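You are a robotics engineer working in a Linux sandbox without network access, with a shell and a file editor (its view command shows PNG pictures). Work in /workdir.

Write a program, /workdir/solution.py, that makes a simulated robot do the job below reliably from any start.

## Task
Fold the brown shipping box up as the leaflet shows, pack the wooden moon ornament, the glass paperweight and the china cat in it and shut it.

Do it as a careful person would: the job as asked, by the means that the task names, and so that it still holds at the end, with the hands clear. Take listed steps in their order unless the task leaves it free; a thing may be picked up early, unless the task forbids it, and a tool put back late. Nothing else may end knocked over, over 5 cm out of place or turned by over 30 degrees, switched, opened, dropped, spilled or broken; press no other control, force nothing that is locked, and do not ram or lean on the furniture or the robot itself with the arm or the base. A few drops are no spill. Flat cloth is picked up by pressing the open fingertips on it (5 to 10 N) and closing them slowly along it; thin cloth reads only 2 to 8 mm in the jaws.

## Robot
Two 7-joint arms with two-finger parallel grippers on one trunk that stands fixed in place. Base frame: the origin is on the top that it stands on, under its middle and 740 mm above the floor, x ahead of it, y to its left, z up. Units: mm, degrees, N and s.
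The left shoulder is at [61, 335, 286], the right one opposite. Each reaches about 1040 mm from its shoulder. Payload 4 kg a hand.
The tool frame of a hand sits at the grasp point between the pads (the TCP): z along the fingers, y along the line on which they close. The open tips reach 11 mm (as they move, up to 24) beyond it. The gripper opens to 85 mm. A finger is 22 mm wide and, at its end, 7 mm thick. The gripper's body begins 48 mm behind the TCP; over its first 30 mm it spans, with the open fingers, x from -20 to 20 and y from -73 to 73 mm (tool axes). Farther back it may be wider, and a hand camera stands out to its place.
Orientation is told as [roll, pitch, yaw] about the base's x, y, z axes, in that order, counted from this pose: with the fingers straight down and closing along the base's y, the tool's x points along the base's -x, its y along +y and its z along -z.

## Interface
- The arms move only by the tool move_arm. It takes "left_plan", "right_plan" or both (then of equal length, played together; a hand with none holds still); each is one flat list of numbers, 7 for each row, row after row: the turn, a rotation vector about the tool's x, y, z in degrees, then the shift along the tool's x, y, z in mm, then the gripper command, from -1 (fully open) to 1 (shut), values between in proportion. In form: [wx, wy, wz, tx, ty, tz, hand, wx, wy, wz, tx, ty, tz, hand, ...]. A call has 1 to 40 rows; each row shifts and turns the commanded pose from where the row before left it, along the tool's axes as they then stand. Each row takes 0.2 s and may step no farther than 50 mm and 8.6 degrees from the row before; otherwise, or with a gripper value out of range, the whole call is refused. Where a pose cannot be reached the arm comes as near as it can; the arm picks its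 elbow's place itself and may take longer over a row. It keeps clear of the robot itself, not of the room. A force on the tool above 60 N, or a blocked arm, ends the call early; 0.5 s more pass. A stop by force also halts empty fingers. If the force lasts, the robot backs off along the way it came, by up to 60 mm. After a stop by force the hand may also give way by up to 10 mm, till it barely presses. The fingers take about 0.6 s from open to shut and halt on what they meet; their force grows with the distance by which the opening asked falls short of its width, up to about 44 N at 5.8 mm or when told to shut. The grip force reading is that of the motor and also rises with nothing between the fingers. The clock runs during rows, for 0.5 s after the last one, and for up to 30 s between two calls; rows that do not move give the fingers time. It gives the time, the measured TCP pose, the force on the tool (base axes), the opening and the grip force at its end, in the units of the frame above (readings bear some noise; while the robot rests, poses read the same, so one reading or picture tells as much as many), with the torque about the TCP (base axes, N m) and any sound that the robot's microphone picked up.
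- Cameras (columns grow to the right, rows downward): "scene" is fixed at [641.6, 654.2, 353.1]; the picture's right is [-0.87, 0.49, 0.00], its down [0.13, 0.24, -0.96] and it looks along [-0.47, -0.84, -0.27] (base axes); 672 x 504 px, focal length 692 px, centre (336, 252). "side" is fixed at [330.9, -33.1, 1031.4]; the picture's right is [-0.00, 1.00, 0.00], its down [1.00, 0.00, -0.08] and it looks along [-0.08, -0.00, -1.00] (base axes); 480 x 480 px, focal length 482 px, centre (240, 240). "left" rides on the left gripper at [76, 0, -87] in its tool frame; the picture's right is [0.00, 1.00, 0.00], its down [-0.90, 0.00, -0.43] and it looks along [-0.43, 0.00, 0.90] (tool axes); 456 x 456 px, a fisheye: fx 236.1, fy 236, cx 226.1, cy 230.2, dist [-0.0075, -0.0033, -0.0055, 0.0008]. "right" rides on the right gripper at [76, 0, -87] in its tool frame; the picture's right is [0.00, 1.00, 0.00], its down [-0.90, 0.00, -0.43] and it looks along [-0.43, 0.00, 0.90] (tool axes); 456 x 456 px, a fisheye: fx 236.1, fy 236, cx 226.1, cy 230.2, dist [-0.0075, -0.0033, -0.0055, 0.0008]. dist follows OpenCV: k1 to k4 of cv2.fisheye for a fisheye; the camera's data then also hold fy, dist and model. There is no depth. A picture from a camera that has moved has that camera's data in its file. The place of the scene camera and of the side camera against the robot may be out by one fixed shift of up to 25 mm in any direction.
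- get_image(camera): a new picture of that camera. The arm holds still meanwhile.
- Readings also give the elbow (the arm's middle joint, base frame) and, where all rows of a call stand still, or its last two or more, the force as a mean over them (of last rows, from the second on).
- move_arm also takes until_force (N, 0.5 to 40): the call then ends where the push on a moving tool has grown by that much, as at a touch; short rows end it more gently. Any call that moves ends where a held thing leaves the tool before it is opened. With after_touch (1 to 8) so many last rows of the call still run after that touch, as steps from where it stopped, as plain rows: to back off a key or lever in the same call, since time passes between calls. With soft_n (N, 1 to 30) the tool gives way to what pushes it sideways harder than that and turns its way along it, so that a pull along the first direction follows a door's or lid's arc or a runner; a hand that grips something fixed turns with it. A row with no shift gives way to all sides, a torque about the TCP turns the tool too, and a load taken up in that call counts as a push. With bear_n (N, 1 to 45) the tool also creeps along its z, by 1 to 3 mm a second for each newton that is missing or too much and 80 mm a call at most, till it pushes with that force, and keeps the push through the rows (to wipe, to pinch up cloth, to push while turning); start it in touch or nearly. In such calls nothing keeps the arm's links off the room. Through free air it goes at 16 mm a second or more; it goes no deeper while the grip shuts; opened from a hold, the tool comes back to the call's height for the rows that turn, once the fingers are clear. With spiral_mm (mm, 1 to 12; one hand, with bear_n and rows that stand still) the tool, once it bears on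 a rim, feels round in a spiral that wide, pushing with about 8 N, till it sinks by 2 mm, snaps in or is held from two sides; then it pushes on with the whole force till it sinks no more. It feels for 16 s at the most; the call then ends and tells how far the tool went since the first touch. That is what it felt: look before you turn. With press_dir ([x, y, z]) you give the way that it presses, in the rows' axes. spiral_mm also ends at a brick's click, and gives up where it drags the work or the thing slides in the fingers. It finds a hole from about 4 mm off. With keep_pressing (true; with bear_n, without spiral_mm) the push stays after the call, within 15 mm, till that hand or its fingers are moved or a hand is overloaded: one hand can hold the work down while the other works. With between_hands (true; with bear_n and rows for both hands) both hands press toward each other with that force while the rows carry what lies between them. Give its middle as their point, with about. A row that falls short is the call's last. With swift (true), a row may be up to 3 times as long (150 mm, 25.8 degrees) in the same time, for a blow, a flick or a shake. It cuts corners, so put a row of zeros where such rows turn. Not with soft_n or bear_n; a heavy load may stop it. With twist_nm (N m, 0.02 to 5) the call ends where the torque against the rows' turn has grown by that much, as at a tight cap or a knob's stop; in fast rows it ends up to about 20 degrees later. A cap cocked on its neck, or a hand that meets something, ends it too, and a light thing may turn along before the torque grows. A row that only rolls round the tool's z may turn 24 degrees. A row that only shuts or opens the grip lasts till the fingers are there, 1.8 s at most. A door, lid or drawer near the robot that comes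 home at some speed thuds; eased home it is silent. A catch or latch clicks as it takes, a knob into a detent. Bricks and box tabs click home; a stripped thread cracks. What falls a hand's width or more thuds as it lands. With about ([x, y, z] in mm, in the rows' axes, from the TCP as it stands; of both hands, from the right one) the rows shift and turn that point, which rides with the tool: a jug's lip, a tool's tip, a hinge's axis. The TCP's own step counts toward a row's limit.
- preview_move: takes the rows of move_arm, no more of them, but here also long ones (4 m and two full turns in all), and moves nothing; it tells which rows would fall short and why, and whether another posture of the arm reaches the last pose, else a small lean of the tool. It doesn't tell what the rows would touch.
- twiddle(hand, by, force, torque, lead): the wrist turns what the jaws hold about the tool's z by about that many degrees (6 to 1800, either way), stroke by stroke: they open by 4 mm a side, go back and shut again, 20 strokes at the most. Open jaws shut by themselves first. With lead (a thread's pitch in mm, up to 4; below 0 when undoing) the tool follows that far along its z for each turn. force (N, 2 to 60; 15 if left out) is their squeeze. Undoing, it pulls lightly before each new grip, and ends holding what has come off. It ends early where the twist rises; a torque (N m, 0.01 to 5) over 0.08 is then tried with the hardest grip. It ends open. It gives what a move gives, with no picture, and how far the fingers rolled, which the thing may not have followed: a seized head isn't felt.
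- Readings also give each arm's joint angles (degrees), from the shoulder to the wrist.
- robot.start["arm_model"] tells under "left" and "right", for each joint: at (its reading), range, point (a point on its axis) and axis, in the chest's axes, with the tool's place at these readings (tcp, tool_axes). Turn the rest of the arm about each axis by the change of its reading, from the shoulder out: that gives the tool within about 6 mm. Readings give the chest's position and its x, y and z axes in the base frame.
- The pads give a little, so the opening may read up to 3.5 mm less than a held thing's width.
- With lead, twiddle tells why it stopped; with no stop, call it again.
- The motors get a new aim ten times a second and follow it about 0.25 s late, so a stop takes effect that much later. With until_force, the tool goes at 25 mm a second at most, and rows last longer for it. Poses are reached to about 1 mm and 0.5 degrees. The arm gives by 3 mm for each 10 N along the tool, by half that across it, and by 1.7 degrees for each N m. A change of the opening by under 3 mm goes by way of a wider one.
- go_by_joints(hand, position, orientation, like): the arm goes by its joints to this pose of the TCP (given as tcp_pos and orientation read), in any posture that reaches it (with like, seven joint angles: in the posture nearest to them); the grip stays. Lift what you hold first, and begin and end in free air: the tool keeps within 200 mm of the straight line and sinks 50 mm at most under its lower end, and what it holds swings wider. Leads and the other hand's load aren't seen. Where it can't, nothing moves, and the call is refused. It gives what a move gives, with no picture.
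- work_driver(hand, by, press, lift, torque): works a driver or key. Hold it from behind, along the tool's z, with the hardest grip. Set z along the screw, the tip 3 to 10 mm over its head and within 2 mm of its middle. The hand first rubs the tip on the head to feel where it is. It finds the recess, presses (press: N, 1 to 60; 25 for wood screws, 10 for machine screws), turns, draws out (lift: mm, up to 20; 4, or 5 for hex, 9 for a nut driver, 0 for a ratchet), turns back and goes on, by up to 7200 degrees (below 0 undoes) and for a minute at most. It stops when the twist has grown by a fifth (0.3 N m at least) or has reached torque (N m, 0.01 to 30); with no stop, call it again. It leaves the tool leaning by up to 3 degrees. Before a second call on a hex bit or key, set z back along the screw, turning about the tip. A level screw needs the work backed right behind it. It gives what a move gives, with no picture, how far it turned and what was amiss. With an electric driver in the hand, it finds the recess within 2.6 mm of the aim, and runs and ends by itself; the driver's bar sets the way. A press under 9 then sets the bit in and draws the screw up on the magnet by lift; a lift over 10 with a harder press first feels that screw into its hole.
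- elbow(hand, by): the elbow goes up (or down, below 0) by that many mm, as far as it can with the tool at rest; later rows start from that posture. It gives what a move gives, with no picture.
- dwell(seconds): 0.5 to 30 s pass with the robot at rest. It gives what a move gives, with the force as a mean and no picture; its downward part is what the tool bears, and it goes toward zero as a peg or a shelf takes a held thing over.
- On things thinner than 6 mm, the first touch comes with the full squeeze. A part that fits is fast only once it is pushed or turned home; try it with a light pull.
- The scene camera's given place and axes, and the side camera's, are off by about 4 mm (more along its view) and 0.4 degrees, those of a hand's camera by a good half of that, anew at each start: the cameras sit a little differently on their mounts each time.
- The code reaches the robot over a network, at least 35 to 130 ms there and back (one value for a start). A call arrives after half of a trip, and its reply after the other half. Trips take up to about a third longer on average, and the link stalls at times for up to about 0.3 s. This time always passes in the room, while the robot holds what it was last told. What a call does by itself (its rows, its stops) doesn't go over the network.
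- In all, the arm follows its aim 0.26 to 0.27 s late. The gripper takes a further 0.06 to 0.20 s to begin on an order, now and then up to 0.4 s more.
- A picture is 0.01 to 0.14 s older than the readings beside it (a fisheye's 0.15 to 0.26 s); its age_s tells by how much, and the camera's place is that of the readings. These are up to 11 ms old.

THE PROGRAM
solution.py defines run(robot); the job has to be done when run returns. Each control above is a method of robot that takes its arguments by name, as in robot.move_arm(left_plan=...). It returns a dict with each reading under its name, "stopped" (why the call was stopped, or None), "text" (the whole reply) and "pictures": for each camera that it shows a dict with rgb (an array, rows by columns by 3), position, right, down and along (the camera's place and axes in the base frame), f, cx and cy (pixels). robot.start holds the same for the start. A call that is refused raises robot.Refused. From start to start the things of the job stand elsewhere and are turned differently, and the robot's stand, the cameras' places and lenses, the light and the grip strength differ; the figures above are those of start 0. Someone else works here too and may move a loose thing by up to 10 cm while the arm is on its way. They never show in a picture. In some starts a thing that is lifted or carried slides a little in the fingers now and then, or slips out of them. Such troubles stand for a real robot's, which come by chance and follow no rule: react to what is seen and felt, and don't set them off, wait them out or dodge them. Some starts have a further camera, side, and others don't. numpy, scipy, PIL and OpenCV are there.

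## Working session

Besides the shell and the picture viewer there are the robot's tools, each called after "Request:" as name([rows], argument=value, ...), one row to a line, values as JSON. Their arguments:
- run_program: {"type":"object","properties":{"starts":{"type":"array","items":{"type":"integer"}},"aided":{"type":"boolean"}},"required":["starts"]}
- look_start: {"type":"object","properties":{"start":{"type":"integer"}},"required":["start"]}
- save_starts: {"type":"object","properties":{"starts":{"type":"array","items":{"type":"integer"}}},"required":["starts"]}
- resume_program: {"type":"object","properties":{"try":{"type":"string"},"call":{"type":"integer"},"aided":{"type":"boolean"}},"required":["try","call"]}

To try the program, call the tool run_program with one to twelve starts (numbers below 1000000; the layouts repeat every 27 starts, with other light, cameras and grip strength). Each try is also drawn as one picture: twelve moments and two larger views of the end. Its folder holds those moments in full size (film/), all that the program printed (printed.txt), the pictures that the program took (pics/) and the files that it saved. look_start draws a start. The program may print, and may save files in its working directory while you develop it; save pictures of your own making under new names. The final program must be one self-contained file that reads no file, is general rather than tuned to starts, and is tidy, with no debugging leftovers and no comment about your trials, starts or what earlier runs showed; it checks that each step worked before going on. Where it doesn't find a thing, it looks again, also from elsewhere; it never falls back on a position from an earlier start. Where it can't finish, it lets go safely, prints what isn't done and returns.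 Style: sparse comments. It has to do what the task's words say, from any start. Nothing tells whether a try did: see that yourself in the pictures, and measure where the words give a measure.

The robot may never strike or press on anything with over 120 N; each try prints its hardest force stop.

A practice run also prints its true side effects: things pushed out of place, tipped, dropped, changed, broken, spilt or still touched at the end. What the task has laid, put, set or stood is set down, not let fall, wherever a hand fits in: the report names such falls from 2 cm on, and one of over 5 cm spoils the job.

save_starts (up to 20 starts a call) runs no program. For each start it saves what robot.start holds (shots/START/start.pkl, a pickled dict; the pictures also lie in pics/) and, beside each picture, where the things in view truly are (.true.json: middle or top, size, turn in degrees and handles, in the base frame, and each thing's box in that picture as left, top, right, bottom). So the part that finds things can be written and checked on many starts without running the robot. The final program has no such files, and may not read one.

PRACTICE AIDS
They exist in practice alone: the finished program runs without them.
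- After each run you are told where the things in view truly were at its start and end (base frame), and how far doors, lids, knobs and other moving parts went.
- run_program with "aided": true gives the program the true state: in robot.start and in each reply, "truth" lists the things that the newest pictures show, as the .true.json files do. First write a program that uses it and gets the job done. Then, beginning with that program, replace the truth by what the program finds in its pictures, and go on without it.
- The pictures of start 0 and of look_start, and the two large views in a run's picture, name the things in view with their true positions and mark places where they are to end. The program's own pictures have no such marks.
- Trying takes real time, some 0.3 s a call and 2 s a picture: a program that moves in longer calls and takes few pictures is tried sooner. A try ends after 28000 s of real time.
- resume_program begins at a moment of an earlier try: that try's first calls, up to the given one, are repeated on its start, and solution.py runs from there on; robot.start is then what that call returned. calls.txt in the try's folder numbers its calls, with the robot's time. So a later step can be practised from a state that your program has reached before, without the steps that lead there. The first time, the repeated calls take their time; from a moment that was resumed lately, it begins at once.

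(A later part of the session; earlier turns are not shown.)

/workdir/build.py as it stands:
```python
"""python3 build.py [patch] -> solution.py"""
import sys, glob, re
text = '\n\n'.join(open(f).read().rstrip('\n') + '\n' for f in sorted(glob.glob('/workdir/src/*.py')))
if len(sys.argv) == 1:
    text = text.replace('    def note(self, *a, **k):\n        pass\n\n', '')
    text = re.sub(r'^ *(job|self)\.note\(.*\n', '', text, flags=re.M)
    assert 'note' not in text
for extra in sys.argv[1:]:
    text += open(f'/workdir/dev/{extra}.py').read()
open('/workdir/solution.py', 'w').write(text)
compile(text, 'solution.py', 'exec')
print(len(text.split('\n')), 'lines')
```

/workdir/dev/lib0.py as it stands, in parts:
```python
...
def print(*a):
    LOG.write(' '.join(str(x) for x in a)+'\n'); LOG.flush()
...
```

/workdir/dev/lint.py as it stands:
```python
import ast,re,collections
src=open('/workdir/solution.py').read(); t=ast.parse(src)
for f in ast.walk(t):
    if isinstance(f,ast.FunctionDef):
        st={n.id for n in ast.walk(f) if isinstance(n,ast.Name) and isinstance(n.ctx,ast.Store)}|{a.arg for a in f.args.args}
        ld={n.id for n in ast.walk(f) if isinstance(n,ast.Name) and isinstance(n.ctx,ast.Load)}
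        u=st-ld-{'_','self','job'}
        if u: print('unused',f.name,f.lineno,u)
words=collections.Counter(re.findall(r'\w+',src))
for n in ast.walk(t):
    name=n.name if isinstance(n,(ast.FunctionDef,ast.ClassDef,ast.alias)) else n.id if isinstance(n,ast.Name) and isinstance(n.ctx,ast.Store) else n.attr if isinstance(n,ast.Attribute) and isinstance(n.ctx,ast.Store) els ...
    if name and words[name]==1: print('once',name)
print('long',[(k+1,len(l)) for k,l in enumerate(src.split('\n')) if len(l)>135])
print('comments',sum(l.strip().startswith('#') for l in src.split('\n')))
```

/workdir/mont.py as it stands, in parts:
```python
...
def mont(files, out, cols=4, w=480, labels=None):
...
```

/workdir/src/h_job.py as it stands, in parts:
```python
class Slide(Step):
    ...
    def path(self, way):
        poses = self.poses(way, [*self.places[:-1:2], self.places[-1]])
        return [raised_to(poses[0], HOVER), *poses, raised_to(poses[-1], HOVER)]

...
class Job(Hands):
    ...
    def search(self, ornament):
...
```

Request:
save_starts(starts=[360,361,362,363,364,365,366,367,368,369,370,371,372,373,374,375,376,377,378,379])

```text
shots/360: start.pkl, pics/000_scene.true.json, pics/000_right.true.json, pics/000_left.true.json, pics/000_side.true.json
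shots/361: start.pkl, pics/000_scene.true.json, pics/000_right.true.json, pics/000_left.true.json, pics/000_side.true.json
shots/362: start.pkl, pics/000_scene.true.json, pics/000_right.true.json, pics/000_left.true.json, pics/000_side.true.json
shots/363: start.pkl, pics/000_scene.true.json, pics/000_right.true.json, pics/000_left.true.json, pics/000_side.true.json
shots/364: start.pkl, pics/000_scene.true.json, pics/000_right.true.json, pics/000_left.true.json, pics/000_side.true.json
shots/365: start.pkl, pics/000_scene.true.json, pics/000_right.true.json, pics/000_left.true.json, pics/000_side.true.json
shots/366: start.pkl, pics/000_scene.true.json, pics/000_right.true.json, pics/000_left.true.json, pics/000_side.true.json
shots/367: start.pkl, pics/000_scene.true.json, pics/000_right.true.json, pics/000_left.true.json, pics/000_side.true.json
shots/368: start.pkl, pics/000_scene.true.json, pics/000_right.true.json, pics/000_left.true.json, pics/000_side.true.json
shots/369: start.pkl, pics/000_scene.true.json, pics/000_right.true.json, pics/000_left.true.json, pics/000_side.true.json
shots/370: start.pkl, pics/000_scene.true.json, pics/000_right.true.json, pics/000_left.true.json, pics/000_side.true.json
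shots/371: start.pkl, pics/000_scene.true.json, pics/000_right.true.json, pics/000_left.true.json, pics/000_side.true.json
shots/372: start.pkl, pics/000_scene.true.json, pics/000_right.true.json, pics/000_left.true.json, pics/000_side.true.json
shots/373: start.pkl, pics/000_scene.true.json, pics/000_right.true.json, pics/000_left.true.json, pics/000_side.true.json
shots/374: start.pkl, pics/000_scene.true.json, pics/000_right.true.json, pics/000_left.true.json, pics/000_side.true.json
shots/375: start.pkl, pics/000_scene.true.json, pics/000_right.true.json, pics/000_left.true.json, pics/000_side.true.json
shots/376: start.pkl, pics/000_scene.true.json, pics/000_right.true.json, pics/000_left.true.json, pics/000_side.true.json
shots/377: start.pkl, pics/000_scene.true.json, pics/000_right.true.json, pics/000_left.true.json, pics/000_side.true.json
shots/378: start.pkl, pics/000_scene.true.json, pics/000_right.true.json, pics/000_left.true.json, pics/000_side.true.json
shots/379: start.pkl, pics/000_scene.true.json, pics/000_right.true.json, pics/000_left.true.json, pics/000_side.true.json
```

Request:
save_starts(starts=[380,381,382,383,384,385,386,387,388,389,390,391,392,393,394,395,396,397,398,399])

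```text
shots/380: start.pkl, pics/000_scene.true.json, pics/000_right.true.json, pics/000_left.true.json, pics/000_side.true.json
shots/381: start.pkl, pics/000_scene.true.json, pics/000_right.true.json, pics/000_left.true.json, pics/000_side.true.json
shots/382: start.pkl, pics/000_scene.true.json, pics/000_right.true.json, pics/000_left.true.json, pics/000_side.true.json
shots/383: start.pkl, pics/000_scene.true.json, pics/000_right.true.json, pics/000_left.true.json, pics/000_side.true.json
shots/384: start.pkl, pics/000_scene.true.json, pics/000_right.true.json, pics/000_left.true.json, pics/000_side.true.json
shots/385: start.pkl, pics/000_scene.true.json, pics/000_right.true.json, pics/000_left.true.json, pics/000_side.true.json
shots/386: start.pkl, pics/000_scene.true.json, pics/000_right.true.json, pics/000_left.true.json, pics/000_side.true.json
shots/387: start.pkl, pics/000_scene.true.json, pics/000_right.true.json, pics/000_left.true.json, pics/000_side.true.json
shots/388: start.pkl, pics/000_scene.true.json, pics/000_right.true.json, pics/000_left.true.json, pics/000_side.true.json
shots/389: start.pkl, pics/000_scene.true.json, pics/000_right.true.json, pics/000_left.true.json, pics/000_side.true.json
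shots/390: start.pkl, pics/000_scene.true.json, pics/000_right.true.json, pics/000_left.true.json, pics/000_side.true.json
shots/391: start.pkl, pics/000_scene.true.json, pics/000_right.true.json, pics/000_left.true.json, pics/000_side.true.json
shots/392: start.pkl, pics/000_scene.true.json, pics/000_right.true.json, pics/000_left.true.json, pics/000_side.true.json
shots/393: start.pkl, pics/000_scene.true.json, pics/000_right.true.json, pics/000_left.true.json, pics/000_side.true.json
shots/394: start.pkl, pics/000_scene.true.json, pics/000_right.true.json, pics/000_left.true.json, pics/000_side.true.json
shots/395: start.pkl, pics/000_scene.true.json, pics/000_right.true.json, pics/000_left.true.json, pics/000_side.true.json
shots/396: start.pkl, pics/000_scene.true.json, pics/000_right.true.json, pics/000_left.true.json, pics/000_side.true.json
shots/397: start.pkl, pics/000_scene.true.json, pics/000_right.true.json, pics/000_left.true.json, pics/000_side.true.json
shots/398: start.pkl, pics/000_scene.true.json, pics/000_right.true.json, pics/000_left.true.json, pics/000_side.true.json
shots/399: start.pkl, pics/000_scene.true.json, pics/000_right.true.json, pics/000_left.true.json, pics/000_side.true.json
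```

```bash
cd /workdir/dev; cat > scr.py <<'EOF'
import cv2,numpy as np,glob,sys
sys.path.insert(0,'/workdir'); from mont import mont
R=[]
for d in [f'/workdir/shots/{s}' for s in range(300,400)]+['/workdir/runs/087_start247','/workdir/runs/084_start163']:
    for c in 'left','right':
        im=cv2.imread(f'{d}/pics/000_{c}.png')
        if im is None: continue
        top=im[30:250,60:400].astype(np.float32); L=np.log(top+4)
        R.append((d[-3:]+c[0],(im.max(2)>250).mean(),np.median(top),np.median(L[...,2]-L[...,1]),np.median(L[...,1]-L[...,0]),np.median(np.abs(L-cv2.GaussianBlur(L,(0,0),1.5))),im))
ims=[];Ls=[]
for k,n in enumerate(['clip','bright','red','yellow','noise'],1):
    S=sorted(R,key=lambda r:r[k]); print(n,'low',[(r[0],round(float(r[k]),3)) for r in S[:3]],'high',[(r[0],round(float(r[k]),3)) for r in S[::-1][:9 if k==1 else 3]])
    for r in S[::-1][:7] if k==1 else [S[0],S[-1]]: ims.append(r[-1]); Ls.append(r[0]+' '+n)
mont(ims,'/workdir/m1.png',5,280,Ls)
EOF
python3 scr.py
```

```text
clip low [('302l', 0.0), ('302r', 0.0), ('303l', 0.0)] high [('391r', 0.339), ('374l', 0.319), ('163r', 0.272), ('357l', 0.145), ('305r', 0.135), ('365r', 0.131), ('325r', 0.102), ('344r', 0.101), ('323l', 0.089)]
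bright low [('363l', 117.0), ('382r', 118.0), ('324r', 122.0)] high [('374l', 239.0), ('163r', 225.0), ('391r', 219.0)]
red low [('313r', -0.018), ('312r', -0.012), ('352l', -0.01)] high [('320l', 0.213), ('392r', 0.204), ('311r', 0.175)]
yellow low [('374r', 0.055), ('364l', 0.062), ('352l', 0.063)] high [('392r', 0.365), ('330l', 0.264), ('366l', 0.263)]
noise low [('379l', 0.003), ('391l', 0.003), ('323l', 0.003)] high [('361l', 0.009), ('359l', 0.008), ('347l', 0.008)]
```

View /workdir/m1.png

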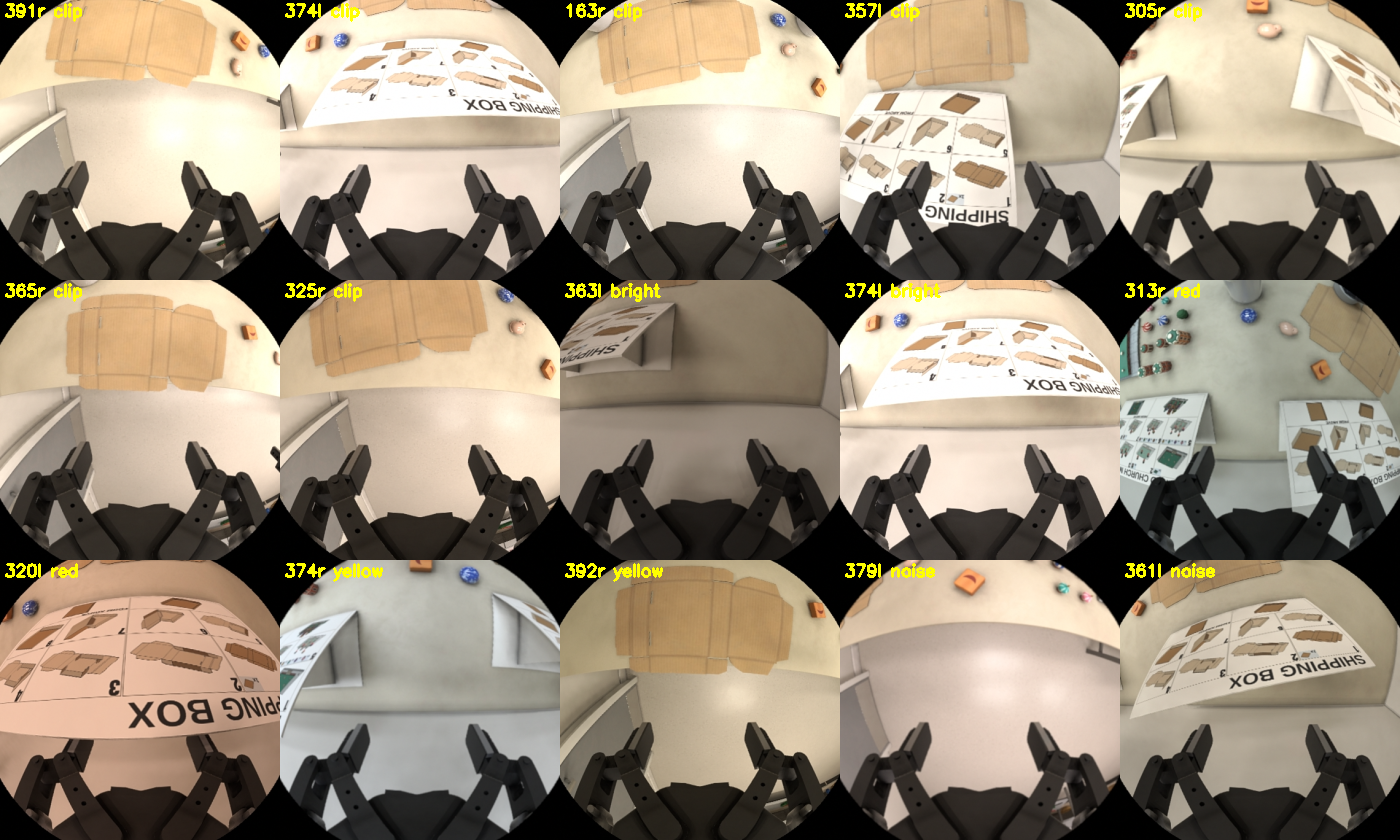

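```bash
cd /workdir; cat > dev/wt.py <<'EOF'
import glob,re,collections,numpy as np
fin=[];ch=collections.defaultdict(list)
for d in sorted(glob.glob('/workdir/runs/08[234]*')+glob.glob('/workdir/runs/07[67]*')):
    last=None;act='';locked=False
    for l in open(d+'/log.txt'):
        if ' plan step=' in l: act=l.split('step=')[1].split(' plan=')[0]
        if ' slide ' in l: act='slide '+('front' if ',-73)' in l.split('plan=')[1] else 'side')+' lean'+re.search(r'lean=-?(\d+)',l)[1]
        if ' carry ' in l: act='carry'
        if 'TRUE [' in l and (m:=re.search(r'WT=(\d+)',l.split('TRUE')[1])):
            w=int(m[1])
            if locked and last is not None and w!=last: ch[act].append(w-last)
            last=w
        if 'DONE' in l and 'lock' in l: locked=True; ch['at lock'].append(last)
    fin.append(last)
print(sorted(f for f in fin if f))
for k,v in ch.items(): print(k,len(v),sorted(v))
EOF
python3 dev/wt.py; sed -n 348,402p src/g_steps.py
```

```text
[80, 80, 82, 82, 82, 83, 83, 83, 83, 83, 84, 84, 84, 84, 85, 85, 85, 85, 85, 85, 86, 86, 86, 87, 87, 87, 87, 88, 88, 88, 88, 88, 88, 88, 88, 89, 89, 89, 89, 90, 90, 90, 90, 91, 91, 91, 91, 92, 92, 93, 93, 93, 93, 93, 93, 93, 94, 95, 95]
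at lock 59 [81, 83, 83, 83, 84, 85, 85, 85, 85, 85, 85, 85, 85, 85, 85, 86, 86, 86, 86, 86, 86, 87, 87, 88, 88, 88, 88, 88, 88, 88, 89, 90, 90, 90, 90, 90, 91, 91, 91, 91, 91, 91, 91, 91, 91, 92, 93, 93, 93, 93, 94, 94, 94, 94, 94, 95, 95, 95, 95]
slide front lean0 40 [-2, -2, -2, -2, -2, -2, -2, -2, -2, -2, -2, -2, -1, -1, -1, -1, -1, -1, -1, -1, -1, -1, -1, -1, -1, -1, -1, -1, -1, -1, -1, -1, -1, -1, -1, -1, -1, -1, -1, -1]
shutting the lid 1 [-1]
creasing the flap 3 [-1, -1, -1]
creasing the lid 1 [-1]
carry 1 [5]
slide front lean15 5 [-2, -1, -1, -1, -1]
lifting the lid 3 [-1, -1, -1]
slide side lean0 1 [-1]
creasing the right wing 1 [-1]
creasing the left wing 1 [-1]
slide front lean30 1 [-2]
class LockFront(RollOver):
    """Takes the inner wall down with one finger, squeezes it to the front and presses the rim till the tabs are home."""
    name, result, gap = 'locking the front', {'front': 89, 'rim': 89, 'inner': 90}, 42
    footing = Step.footing

    @cached_property
    def work(self):
        return self.role(styles(x={0: 0, 15: 1, -15: 1}, yaw={0: 0, 180: 0}, tilt=tilts(12, 24)), ())

    def pose(self, way, y, z, lean=0, gap=gap):
        """By the inner finger's pad."""
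        return reach_to((way.x, y, z + abs(way.tilt) / 5), way.yaw, (way.tilt, lean), (0, gap / 2))

    def path(self, way):
        return [self.pose(way, -135, 12, -14), self.pose(way, -80, 50, -14), self.pose(way, -39, 35),
                self.pose(way, -50, 5), self.pose(way, -68, 5, 0, 9)]

    def motion(self, job, arm, way):
        def stroke(*points, lean=0, step=8):
            job.move(arm, *[job.box.pose(self.pose(way, *point, lean, max(arm.opening, 9))) for point in points], step=step)
            job.note('roll', at=points[-1], force=job.box.axes.T @ arm.force, gap=arm.gap)
            if norm(arm.force) > 26:
                raise Trouble('the inner wall jammed')

        stroke((-135, 12), (-122, 12), (-105, 26), (-86, 34), lean=-14, step=15)
        job.dwell(1)
        # The outer finger runs lower, so it stands the front up again before the inner one gets to the edge.
        stroke((-86, 46), (-80, 49.5), (-62, 49.5), lean=-14)
        stroke((-48, 49), (-38, 47), lean=-14)
        stroke((-39, 35))
        stroke((-40, 26), (-43, 18))
        stroke((-46, 11), (-49, 5))
        for arm.opening, y, z in ((36, -53, 4.5), (28, -57, 4.5), (0, -68, 5.5), (0, -68, 5.5)):
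            stroke((y, z))
        for z in 11, 15:
            if arm.gap > 12:
                stroke((-68, z), step=2)
        squeezed = arm.gap < 12
        job.grip(arm, 22 if squeezed else self.gap)
        job.lift(arm, 70)
        if not squeezed:
            raise Trouble('the inner wall would not come to the front')
        arm.opening = 0
        job.touch(arm, job.box.pose(reach_to((way.x, -73, 48 + abs(way.tilt) / 5), way.yaw, (way.tilt, 0))), above=10)
        for _ in range(7):
            if arm.force[2] < 22:
                job.move(arm, shifted(arm.aim, -3 * UP))
        job.note('rim', z=tip_of(arm.pose)[2], force=arm.force, clicks=job.clicks)

    def done(self, job):
        if job.choose([self.result, *FRONTS]) or job.clicks < 2:
            return False
        job.box = job.box.folded(self.result)
        return True
```

```bash
cd /workdir; python3 build.py; python3 dev/lint.py; cp solution.py dev/clean_v2.py; python3 build.py patch; rm -rf runs/06[0-9]_*/look*.pkl runs/07[0-5]_*/look*.pkl
```

```text
2378 lines
once run
once numpy
once __call__
long []
comments 19
2475 lines
```

Request:
run_program(starts=[247,391,374,357,305,365,363,313,320,392], aided=true)

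```text
start 247: the program ran to its end; ended at 993 s after 685 calls; force stops 0; side effects: none; picture: runs/093_start247/film.png
truly, at the start (base frame, mm): brown shipping box middle [154.0, 132.0, 2.0], turned -10.0 degrees; wooden moon ornament middle [91.0, 579.0, 14.0], turned 130.0 degrees; brown shipping box inside top [155.0, 133.0, 3.0], turned -10.0 degrees; glass paperweight middle [19.0, 476.0, 16.0], turned 49.0 degrees; china cat middle [206.0, 512.0, 14.0], turned -51.0 degrees; brown shipping box right side middle [274.0, 111.0, 2.0], turned to 0.0 degrees (shut 90.0, open 0.0); brown shipping box right front ear middle [257.0, 11.0, 2.0], turned to -0.0 degrees (shut 90.0, open 0.0); brown shipping box right back ear middle [290.0, 209.0, 2.0], turned to 0.0 degrees (shut 90.0, open 0.0); brown shipping box right lid wing middle [297.0, 307.0, 2.0], turned to 0.0 degrees (shut 90.0, open 0.0); brown shipping box lid flap middle [201.0, 411.0, 2.0], turned to 0.0 degrees (shut 90.0, open 0.0); brown shipping box front wall middle [138.0, 34.0, 2.0], turned to -0.0 degrees (shut 90.0, open 0.0); brown shipping box wall top middle [133.0, 8.0, 2.0], turned to -0.0 degrees (shut 90.0, open 0.0); brown shipping box inner wall middle [129.0, -17.0, 2.0], turned to 0.0 degrees (shut 90.0, open 0.0); brown shipping box back wall middle [171.0, 230.0, 2.0], turned to -0.0 degrees (shut 90.0, open 0.0); brown shipping box lid middle [186.0, 322.0, 2.0], turned to 0.0 degrees (shut 90.0, open 0.0)
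truly, at the end (base frame, mm): brown shipping box middle [239.0, 118.0, 2.0], turned 178.0 degrees; wooden moon ornament middle [295.0, 132.0, 17.0], turned -2.0 degrees; brown shipping box inside top [239.0, 116.0, 3.0], turned 178.0 degrees; glass paperweight middle [184.0, 133.0, 19.0], turned -28.0 degrees; china cat middle [234.0, 86.0, 17.0], turned -11.0 degrees; brown shipping box wall top middle [242.0, 191.0, 47.0], turned to 82.5 degrees (shut 90.0, open 0.0); brown shipping box lid middle [239.0, 113.0, 43.0], turned to 92.1 degrees (shut 90.0, open 0.0); brown shipping box left front ear middle [312.0, 189.0, 24.0], turned to 89.6 degrees (shut 90.0, open 0.0); brown shipping box left lid wing middle [334.0, 112.0, 26.0], turned to 87.6 degrees (shut 90.0, open 0.0); brown shipping box left side middle [338.0, 114.0, 24.0], turned to 89.4 degrees (shut 90.0, open 0.0); brown shipping box inner wall middle [242.0, 187.0, 25.0], turned to 96.5 degrees (shut 90.0, open 0.0); brown shipping box front wall middle [242.0, 195.0, 24.0], turned to 89.4 degrees (shut 90.0, open 0.0); brown shipping box lid flap middle [241.0, 180.0, 22.0], turned to 101.4 degrees (shut 90.0, open 0.0); brown shipping box left back ear middle [310.0, 42.0, 24.0], turned to 90.0 degrees (shut 90.0, open 0.0); brown shipping box back wall middle [237.0, 41.0, 24.0], turned to 90.5 degrees (shut 90.0, open 0.0); brown shipping box right front ear middle [171.0, 194.0, 24.0], turned to 89.6 degrees (shut 90.0, open 0.0)
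truly, parts that move: brown shipping box right side turns from 90 (shut) to 0 (open) degrees: 0 at the start, 0 to 155.7 on the way, 89.8 at the end; brown shipping box right front ear turns from 90 (shut) to 0 (open) degrees: -0 at the start, -62.5 to 148.8 on the way, 89.6 at the end; brown shipping box right back ear turns from 90 (shut) to 0 (open) degrees: 0 at the start, -62.5 to 160.6 on the way, 90 at the end; brown shipping box right lid wing turns from 90 (shut) to 0 (open) degrees: 0 at the start, 0 to 94.2 on the way, 87.6 at the end; brown shipping box lid flap turns from 90 (shut) to 0 (open) degrees: 0 at the start, 0 to 171.4 on the way, 101.4 at the end; brown shipping box front wall turns from 90 (shut) to 0 (open) degrees: -0 at the start, -0.1 to 90.6 on the way, 89.4 at the end; brown shipping box wall top turns from 90 (shut) to 0 (open) degrees: -0 at the start, -0 to 90.7 on the way, 82.5 at the end; brown shipping box inner wall turns from 90 (shut) to 0 (open) degrees: 0 at the start, 0 to 109.1 on the way, 96.5 at the end
While packing the china cat: it slipped in the fingers.
The box is folded, packed and shut.

start 391: the program ran to its end; ended at 944 s after 637 calls; force stops 0; side effects: none; picture: runs/093_start391/film.png
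truly, at the start (base frame, mm): brown shipping box middle [225.0, -194.0, 2.0], turned -10.0 degrees; wooden moon ornament middle [220.0, 197.0, 14.0], turned -29.0 degrees; brown shipping box inside top [225.0, -193.0, 3.0], turned -10.0 degrees; glass paperweight middle [215.0, 316.0, 16.0], turned 15.0 degrees; china cat middle [309.0, 184.0, 14.0], turned 172.0 degrees; brown shipping box right back ear middle [361.0, -117.0, 2.0], turned to 0.0 degrees (shut 90.0, open 0.0); brown shipping box right lid wing middle [368.0, -20.0, 2.0], turned to 0.0 degrees (shut 90.0, open 0.0); brown shipping box right side middle [345.0, -215.0, 2.0], turned to 0.0 degrees (shut 90.0, open 0.0); small dome middle [265.0, 495.0, 26.0], turned 90.0 degrees; brown shipping box back wall middle [241.0, -96.0, 2.0], turned to -0.0 degrees (shut 90.0, open 0.0); brown shipping box lid middle [257.0, -4.0, 2.0], turned to -0.0 degrees (shut 90.0, open 0.0); small dome middle [265.0, 570.0, 26.0], turned 90.0 degrees; brown shipping box right front ear middle [328.0, -315.0, 2.0], turned to -0.0 degrees (shut 90.0, open 0.0); model tree middle [185.0, 420.0, 22.0], turned 90.0 degrees; brown shipping box lid flap middle [272.0, 85.0, 2.0], turned to 0.0 degrees (shut 90.0, open 0.0); large dome middle [185.0, 495.0, 30.0], turned 90.0 degrees
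truly, at the end (base frame, mm): brown shipping box middle [258.0, -39.0, 2.0], turned 160.0 degrees; wooden moon ornament middle [314.0, -43.0, 17.0], turned 160.0 degrees; brown shipping box inside top [257.0, -40.0, 3.0], turned 160.0 degrees; glass paperweight middle [210.0, -5.0, 19.0], turned 64.0 degrees; china cat middle [248.0, -71.0, 17.0], turned 154.0 degrees; brown shipping box left back ear middle [302.0, -133.0, 24.0], turned to 90.0 degrees (shut 90.0, open 0.0); brown shipping box wall top middle [283.0, 30.0, 47.0], turned to 86.5 degrees (shut 90.0, open 0.0); brown shipping box left lid wing middle [347.0, -74.0, 26.0], turned to 87.6 degrees (shut 90.0, open 0.0); brown shipping box lid middle [256.0, -43.0, 43.0], turned to 92.0 degrees (shut 90.0, open 0.0); brown shipping box left side middle [351.0, -73.0, 24.0], turned to 89.8 degrees (shut 90.0, open 0.0); brown shipping box back wall middle [232.0, -111.0, 24.0], turned to 90.5 degrees (shut 90.0, open 0.0); brown shipping box front wall middle [284.0, 33.0, 24.0], turned to 89.4 degrees (shut 90.0, open 0.0); brown shipping box inner wall middle [282.0, 27.0, 25.0], turned to 92.5 degrees (shut 90.0, open 0.0); brown shipping box lid flap middle [279.0, 20.0, 23.0], turned to 101.3 degrees (shut 90.0, open 0.0); brown shipping box right front ear middle [216.0, 54.0, 24.0], turned to 89.6 degrees (shut 90.0, open 0.0); brown shipping box left front ear middle [349.0, 6.0, 24.0], turned to 89.6 degrees (shut 90.0, open 0.0)
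truly, parts that move: brown shipping box right back ear turns from 90 (shut) to 0 (open) degrees: 0 at the start, -56.1 to 157.7 on the way, 90 at the end; brown shipping box right lid wing turns from 90 (shut) to 0 (open) degrees: 0 at the start, 0 to 95.5 on the way, 87.6 at the end; brown shipping box right side turns from 90 (shut) to 0 (open) degrees: 0 at the start, 0 to 153.8 on the way, 89.8 at the end; brown shipping box back wall turns from 90 (shut) to 0 (open) degrees: -0 at the start, -0.2 to 90.6 on the way, 90.5 at the end; brown shipping box lid turns from 90 (shut) to 0 (open) degrees: -0 at the start, -0.7 to 92 on the way, 92 at the end; brown shipping box right front ear turns from 90 (shut) to 0 (open) degrees: -0 at the start, -56.1 to 148.4 on the way, 89.6 at the end; brown shipping box lid flap turns from 90 (shut) to 0 (open) degrees: 0 at the start, 0 to 171.2 on the way, 101.3 at the end; brown shipping box front wall turns from 90 (shut) to 0 (open) degrees: -0 at the start, -0.3 to 90.6 on the way, 89.4 at the end
The box is folded, packed and shut.

start 374: the program ran to its end; ended at 1427 s after 919 calls; force stops 1, the hardest at 60 N; side effects: none; picture: runs/093_start374/film.png
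truly, at the start (base frame, mm): brown shipping box middle [10.0, 166.0, 2.0], turned -173.0 degrees; wooden moon ornament middle [216.0, -253.0, 14.0], turned -92.0 degrees; brown shipping box inside top [10.0, 164.0, 3.0], turned -173.0 degrees; glass paperweight middle [237.0, -141.0, 16.0], turned 67.0 degrees; china cat middle [77.0, -180.0, 14.0], turned 15.0 degrees; leaflet middle [359.0, 133.0, 133.0], turned -87.0 degrees; leaflet middle [424.0, -610.0, 133.0], turned -90.0 degrees; tall tower middle [225.0, -545.0, 39.0], turned -90.0 degrees; wide tower middle [145.0, -470.0, 47.0], turned -90.0 degrees; brown shipping box left back ear middle [142.0, 82.0, 2.0], turned to 0.0 degrees (shut 90.0, open 0.0)
truly, at the end (base frame, mm): brown shipping box middle [210.0, -182.0, 2.0], turned 126.0 degrees; wooden moon ornament middle [248.0, -213.0, 17.0], turned 36.0 degrees; brown shipping box inside top [208.0, -183.0, 3.0], turned 126.0 degrees; glass paperweight middle [186.0, -124.0, 19.0], turned 85.0 degrees; china cat middle [182.0, -199.0, 17.0], turned 20.0 degrees; leaflet middle [359.0, 133.0, 133.0], turned -87.0 degrees; brown shipping box wall top middle [270.0, -139.0, 47.0], turned to 82.6 degrees (shut 90.0, open 0.0); brown shipping box left front ear middle [311.0, -196.0, 24.0], turned to 89.6 degrees (shut 90.0, open 0.0); brown shipping box lid middle [206.0, -185.0, 43.0], turned to 93.1 degrees (shut 90.0, open 0.0); brown shipping box inner wall middle [267.0, -141.0, 25.0], turned to 96.4 degrees (shut 90.0, open 0.0); brown shipping box front wall middle [272.0, -137.0, 24.0], turned to 89.4 degrees (shut 90.0, open 0.0); brown shipping box lid flap middle [261.0, -145.0, 22.0], turned to 98.6 degrees (shut 90.0, open 0.0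); brown shipping box left lid wing middle [263.0, -261.0, 26.0], turned to 87.7 degrees (shut 90.0, open 0.0); brown shipping box left side middle [268.0, -262.0, 24.0], turned to 90.1 degrees (shut 90.0, open 0.0); brown shipping box right front ear middle [228.0, -81.0, 24.0], turned to 89.6 degrees (shut 90.0, open 0.0); brown shipping box left back ear middle [193.0, -284.0, 24.0], turned to 89.5 degrees (shut 90.0, open 0.0)
truly, parts that move: brown shipping box left back ear turns from 90 (shut) to 0 (open) degrees: 0 at the start, -55 to 149.8 on the way, 89.5 at the end; brown shipping box left side turns from 90 (shut) to 0 (open) degrees: 0 at the start, 0 to 153.4 on the way, 90.1 at the end; brown shipping box left front ear turns from 90 (shut) to 0 (open) degrees: -0 at the start, -55 to 165 on the way, 89.6 at the end; brown shipping box left lid wing turns from 90 (shut) to 0 (open) degrees: 0 at the start, 0 to 108.5 on the way, 87.7 at the end; brown shipping box lid flap turns from 90 (shut) to 0 (open) degrees: 0 at the start, 0 to 170.8 on the way, 98.6 at the end; brown shipping box lid turns from 90 (shut) to 0 (open) degrees: 0 at the start, -1.5 to 93.1 on the way, 93.1 at the end; brown shipping box right lid wing turns from 90 (shut) to 0 (open) degrees: 0 at the start, 0 to 105.6 on the way, 87.6 at the end; brown shipping box back wall turns from 90 (shut) to 0 (open) degrees: -0 at the start, -0.3 to 90.6 on the way, 88.8 at the end
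While locking the front: stopped in row 3 (left hand): the force on the tool passed its limit at 60 N (the readings are from after the stop); the commanded pose is now the measured one.
While packing the wooden moon ornament: a finger came down on something.
While packing the wooden moon ornament: a finger came down on something.
The box is folded, packed and shut.

start 357: the program ran to its end; ended at 1062 s after 724 calls; force stops 1, the hardest at 60 N; side effects: none; picture: runs/093_start357/film.png
truly, at the start (base frame, mm): brown shipping box middle [250.0, 250.0, 2.0], turned -177.0 degrees; wooden moon ornament middle [255.0, -220.0, 14.0], turned -137.0 degrees; brown shipping box inside top [251.0, 248.0, 3.0], turned -177.0 degrees; glass paperweight middle [101.0, -130.0, 16.0], turned -104.0 degrees; china cat middle [-6.0, -211.0, 14.0], turned 166.0 degrees; leaflet middle [503.0, 151.0, 133.0], turned -94.0 degrees; brown shipping box left lid wing middle [373.0, 60.0, 2.0], turned to 0.0 degrees (shut 90.0, open 0.0); brown shipping box left side middle [372.0, 257.0, 2.0], turned to 0.0 degrees (shut 90.0, open 0.0); brown shipping box lid flap middle [266.0, -32.0, 2.0], turned to 0.0 degrees (shut 90.0, open 0.0); brown shipping box left front ear middle [366.0, 358.0, 2.0], turned to -0.0 degrees (shut 90.0, open 0.0); brown shipping box left back ear middle [377.0, 158.0, 2.0], turned to 0.0 degrees (shut 90.0, open 0.0); brown shipping box lid middle [261.0, 57.0, 2.0], turned to 0.0 degrees (shut 90.0, open 0.0); brown shipping box front wall middle [245.0, 349.0, 2.0], turned to -0.0 degrees (shut 90.0, open 0.0); brown shipping box wall top middle [244.0, 375.0, 2.0], turned to -0.0 degrees (shut 90.0, open 0.0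); brown shipping box inner wall middle [242.0, 400.0, 2.0], turned to 0.0 degrees (shut 90.0, open 0.0); brown shipping box back wall middle [256.0, 151.0, 2.0], turned to -0.0 degrees (shut 90.0, open 0.0)
truly, at the end (base frame, mm): brown shipping box middle [273.0, 220.0, 2.0], turned 91.0 degrees; wooden moon ornament middle [292.0, 163.0, 17.0], turned -88.0 degrees; brown shipping box inside top [271.0, 220.0, 3.0], turned 91.0 degrees; glass paperweight middle [288.0, 272.0, 19.0], turned -146.0 degrees; china cat middle [242.0, 220.0, 17.0], turned 47.0 degrees; brown shipping box wall top middle [347.0, 221.0, 47.0], turned to 88.4 degrees (shut 90.0, open 0.0); leaflet middle [504.0, 151.0, 133.0], turned -94.0 degrees; brown shipping box lid middle [268.0, 220.0, 43.0], turned to 92.2 degrees (shut 90.0, open 0.0); brown shipping box left front ear middle [348.0, 151.0, 24.0], turned to 89.6 degrees (shut 90.0, open 0.0); brown shipping box inner wall middle [343.0, 221.0, 25.0], turned to 90.7 degrees (shut 90.0, open 0.0); brown shipping box front wall middle [350.0, 221.0, 24.0], turned to 89.3 degrees (shut 90.0, open 0.0); brown shipping box lid flap middle [336.0, 221.0, 22.0], turned to 97.3 degrees (shut 90.0, open 0.0); brown shipping box left lid wing middle [272.0, 124.0, 26.0], turned to 87.6 degrees (shut 90.0, open 0.0); brown shipping box left side middle [275.0, 120.0, 24.0], turned to 89.4 degrees (shut 90.0, open 0.0); brown shipping box left back ear middle [201.0, 144.0, 24.0], turned to 90.0 degrees (shut 90.0, open 0.0); brown shipping box back wall middle [197.0, 218.0, 24.0], turned to 90.5 degrees (shut 90.0, open 0.0)
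truly, parts that move: brown shipping box left lid wing turns from 90 (shut) to 0 (open) degrees: 0 at the start, 0 to 89.9 on the way, 87.6 at the end; brown shipping box left side turns from 90 (shut) to 0 (open) degrees: 0 at the start, 0 to 149.7 on the way, 89.4 at the end; brown shipping box lid flap turns from 90 (shut) to 0 (open) degrees: 0 at the start, 0 to 170.5 on the way, 97.3 at the end; brown shipping box left front ear turns from 90 (shut) to 0 (open) degrees: -0 at the start, -41.6 to 152.6 on the way, 89.6 at the end; brown shipping box left back ear turns from 90 (shut) to 0 (open) degrees: 0 at the start, -41.5 to 151.3 on the way, 90 at the end; brown shipping box lid turns from 90 (shut) to 0 (open) degrees: 0 at the start, -0.7 to 92.2 on the way, 92.2 at the end; brown shipping box front wall turns from 90 (shut) to 0 (open) degrees: -0 at the start, -0 to 90.6 on the way, 89.3 at the end; brown shipping box wall top turns from 90 (shut) to 0 (open) degrees: -0 at the start, -0.3 to 93.2 on the way, 88.4 at the end
While folding the left side up: stopped in row 7 (right hand): the force on the tool passed its limit at 60 N (the readings are from after the stop); the commanded pose is now the measured one.
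While packing the glass paperweight: stopped in row 3 (right hand): the held thing left the tool; the commanded pose is now the measured one.
The box is folded, packed and shut.

start 305: the program ran to its end; ended at 1318 s after 867 calls; force stops 0; side effects: none; picture: runs/093_start305/film.png
truly, at the start (base frame, mm): brown shipping box middle [30.0, 165.0, 2.0], turned 175.0 degrees; wooden moon ornament middle [168.0, -156.0, 14.0], turned -3.0 degrees; brown shipping box inside top [29.0, 163.0, 3.0], turned 175.0 degrees; glass paperweight middle [27.0, -187.0, 16.0], turned 34.0 degrees; china cat middle [242.0, -130.0, 14.0], turned -100.0 degrees; leaflet middle [376.0, 149.0, 133.0], turned -100.0 degrees; brown shipping box left lid wing middle [123.0, -41.0, 2.0], turned to 0.0 degrees (shut 90.0, open 0.0); brown shipping box left back ear middle [142.0, 56.0, 2.0], turned to 0.0 degrees (shut 90.0, open 0.0)
truly, at the end (base frame, mm): brown shipping box middle [230.0, -161.0, 2.0], turned 149.0 degrees; wooden moon ornament middle [282.0, -172.0, 17.0], turned 148.0 degrees; brown shipping box inside top [229.0, -163.0, 3.0], turned 149.0 degrees; glass paperweight middle [193.0, -116.0, 19.0], turned -98.0 degrees; china cat middle [219.0, -187.0, 17.0], turned -44.0 degrees; leaflet middle [376.0, 149.0, 133.0], turned -100.0 degrees; brown shipping box wall top middle [268.0, -98.0, 47.0], turned to 86.5 degrees (shut 90.0, open 0.0); brown shipping box lid middle [227.0, -165.0, 44.0], turned to 91.7 degrees (shut 90.0, open 0.0); brown shipping box left lid wing middle [310.0, -213.0, 27.0], turned to 87.6 degrees (shut 90.0, open 0.0); brown shipping box left front ear middle [328.0, -135.0, 24.0], turned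 to 89.6 degrees (shut 90.0, open 0.0); brown shipping box left side middle [314.0, -213.0, 24.0], turned to 89.9 degrees (shut 90.0, open 0.0); brown shipping box inner wall middle [266.0, -102.0, 25.0], turned to 92.6 degrees (shut 90.0, open 0.0); brown shipping box lid flap middle [263.0, -107.0, 24.0], turned to 97.5 degrees (shut 90.0, open 0.0); brown shipping box front wall middle [270.0, -96.0, 24.0], turned to 89.4 degrees (shut 90.0, open 0.0); brown shipping box left back ear middle [254.0, -262.0, 24.0], turned to 89.6 degrees (shut 90.0, open 0.0); brown shipping box back wall middle [190.0, -227.0, 24.0], turned to 90.0 degrees (shut 90.0, open 0.0)
truly, parts that move: brown shipping box left lid wing turns from 90 (shut) to 0 (open) degrees: 0 at the start, 0 to 108.8 on the way, 87.6 at the end; brown shipping box left back ear turns from 90 (shut) to 0 (open) degrees: 0 at the start, -56.3 to 153.5 on the way, 89.6 at the end; brown shipping box left front ear turns from 90 (shut) to 0 (open) degrees: -0 at the start, -56.3 to 150.9 on the way, 89.6 at the end; brown shipping box left side turns from 90 (shut) to 0 (open) degrees: 0 at the start, 0 to 153.8 on the way, 89.9 at the end; brown shipping box lid flap turns from 90 (shut) to 0 (open) degrees: 0 at the start, 0 to 172 on the way, 97.5 at the end; brown shipping box lid turns from 90 (shut) to 0 (open) degrees: 0 at the start, -0.9 to 91.7 on the way, 91.7 at the end; brown shipping box back wall turns from 90 (shut) to 0 (open) degrees: -0 at the start, -0.5 to 90 on the way, 90 at the end; brown shipping box right lid wing turns from 90 (shut) to 0 (open) degrees: 0 at the start, 0 to 96.2 on the way, 87.6 at the end
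While setting the glass paperweight aside: it was moved.
The box is folded, packed and shut.

start 365: the program ran to its end; ended at 908 s after 604 calls; force stops 0; side effects: none; picture: runs/093_start365/film.png
truly, at the start (base frame, mm): brown shipping box middle [300.0, -214.0, 2.0], turned -3.0 degrees; wooden moon ornament middle [219.0, 183.0, 14.0], turned 17.0 degrees; brown shipping box inside top [300.0, -212.0, 3.0], turned -3.0 degrees; glass paperweight middle [37.0, 155.0, 16.0], turned -104.0 degrees; china cat middle [266.0, 364.0, 14.0], turned 180.0 degrees; brown shipping box right side middle [422.0, -220.0, 2.0], turned to 0.0 degrees (shut 90.0, open 0.0); brown shipping box right back ear middle [427.0, -122.0, 2.0], turned to 0.0 degrees (shut 90.0, open 0.0); brown shipping box lid flap middle [315.0, 68.0, 2.0], turned to 0.0 degrees (shut 90.0, open 0.0); brown shipping box right lid wing middle [422.0, -24.0, 2.0], turned to 0.0 degrees (shut 90.0, open 0.0); brown shipping box back wall middle [305.0, -115.0, 2.0], turned to -0.0 degrees (shut 90.0, open 0.0); brown shipping box right front ear middle [416.0, -322.0, 2.0], turned to -0.0 degrees (shut 90.0, open 0.0); brown shipping box front wall middle [295.0, -313.0, 2.0], turned to -0.0 degrees (shut 90.0, open 0.0); brown shipping box lid middle [310.0, -21.0, 2.0], turned to 0.0 degrees (shut 90.0, open 0.0); brown shipping box wall top middle [294.0, -339.0, 2.0], turned to -0.0 degrees (shut 90.0, open 0.0); brown shipping box inner wall middle [293.0, -365.0, 2.0], turned to 0.0 degrees (shut 90.0, open 0.0); brown shipping box left side middle [179.0, -208.0, 2.0], turned to 0.0 degrees (shut 90.0, open 0.0)
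truly, at the end (base frame, mm): brown shipping box middle [296.0, -46.0, 2.0], turned 169.0 degrees; wooden moon ornament middle [354.0, -41.0, 17.0], turned -101.0 degrees; brown shipping box inside top [295.0, -48.0, 3.0], turned 169.0 degrees; glass paperweight middle [243.0, -22.0, 19.0], turned 123.0 degrees; china cat middle [288.0, -77.0, 17.0], turned 153.0 degrees; brown shipping box left back ear middle [354.0, -132.0, 24.0], turned to 89.7 degrees (shut 90.0, open 0.0); brown shipping box lid middle [295.0, -51.0, 43.0], turned to 92.6 degrees (shut 90.0, open 0.0); brown shipping box back wall middle [281.0, -121.0, 24.0], turned to 90.1 degrees (shut 90.0, open 0.0); brown shipping box wall top middle [309.0, 26.0, 46.0], turned to 93.2 degrees (shut 90.0, open 0.0); brown shipping box left lid wing middle [389.0, -67.0, 26.0], turned to 87.6 degrees (shut 90.0, open 0.0); brown shipping box left side middle [393.0, -64.0, 24.0], turned to 89.7 degrees (shut 90.0, open 0.0); brown shipping box right back ear middle [210.0, -104.0, 24.0], turned to 89.7 degrees (shut 90.0, open 0.0); brown shipping box front wall middle [310.0, 30.0, 24.0], turned to 89.4 degrees (shut 90.0, open 0.0); brown shipping box inner wall middle [309.0, 23.0, 24.0], turned to 85.8 degrees (shut 90.0, open 0.0); brown shipping box lid flap middle [307.0, 16.0, 22.0], turned to 98.7 degrees (shut 90.0, open 0.0); brown shipping box left front ear middle [379.0, 13.0, 24.0], turned to 89.6 degrees (shut 90.0, open 0.0)
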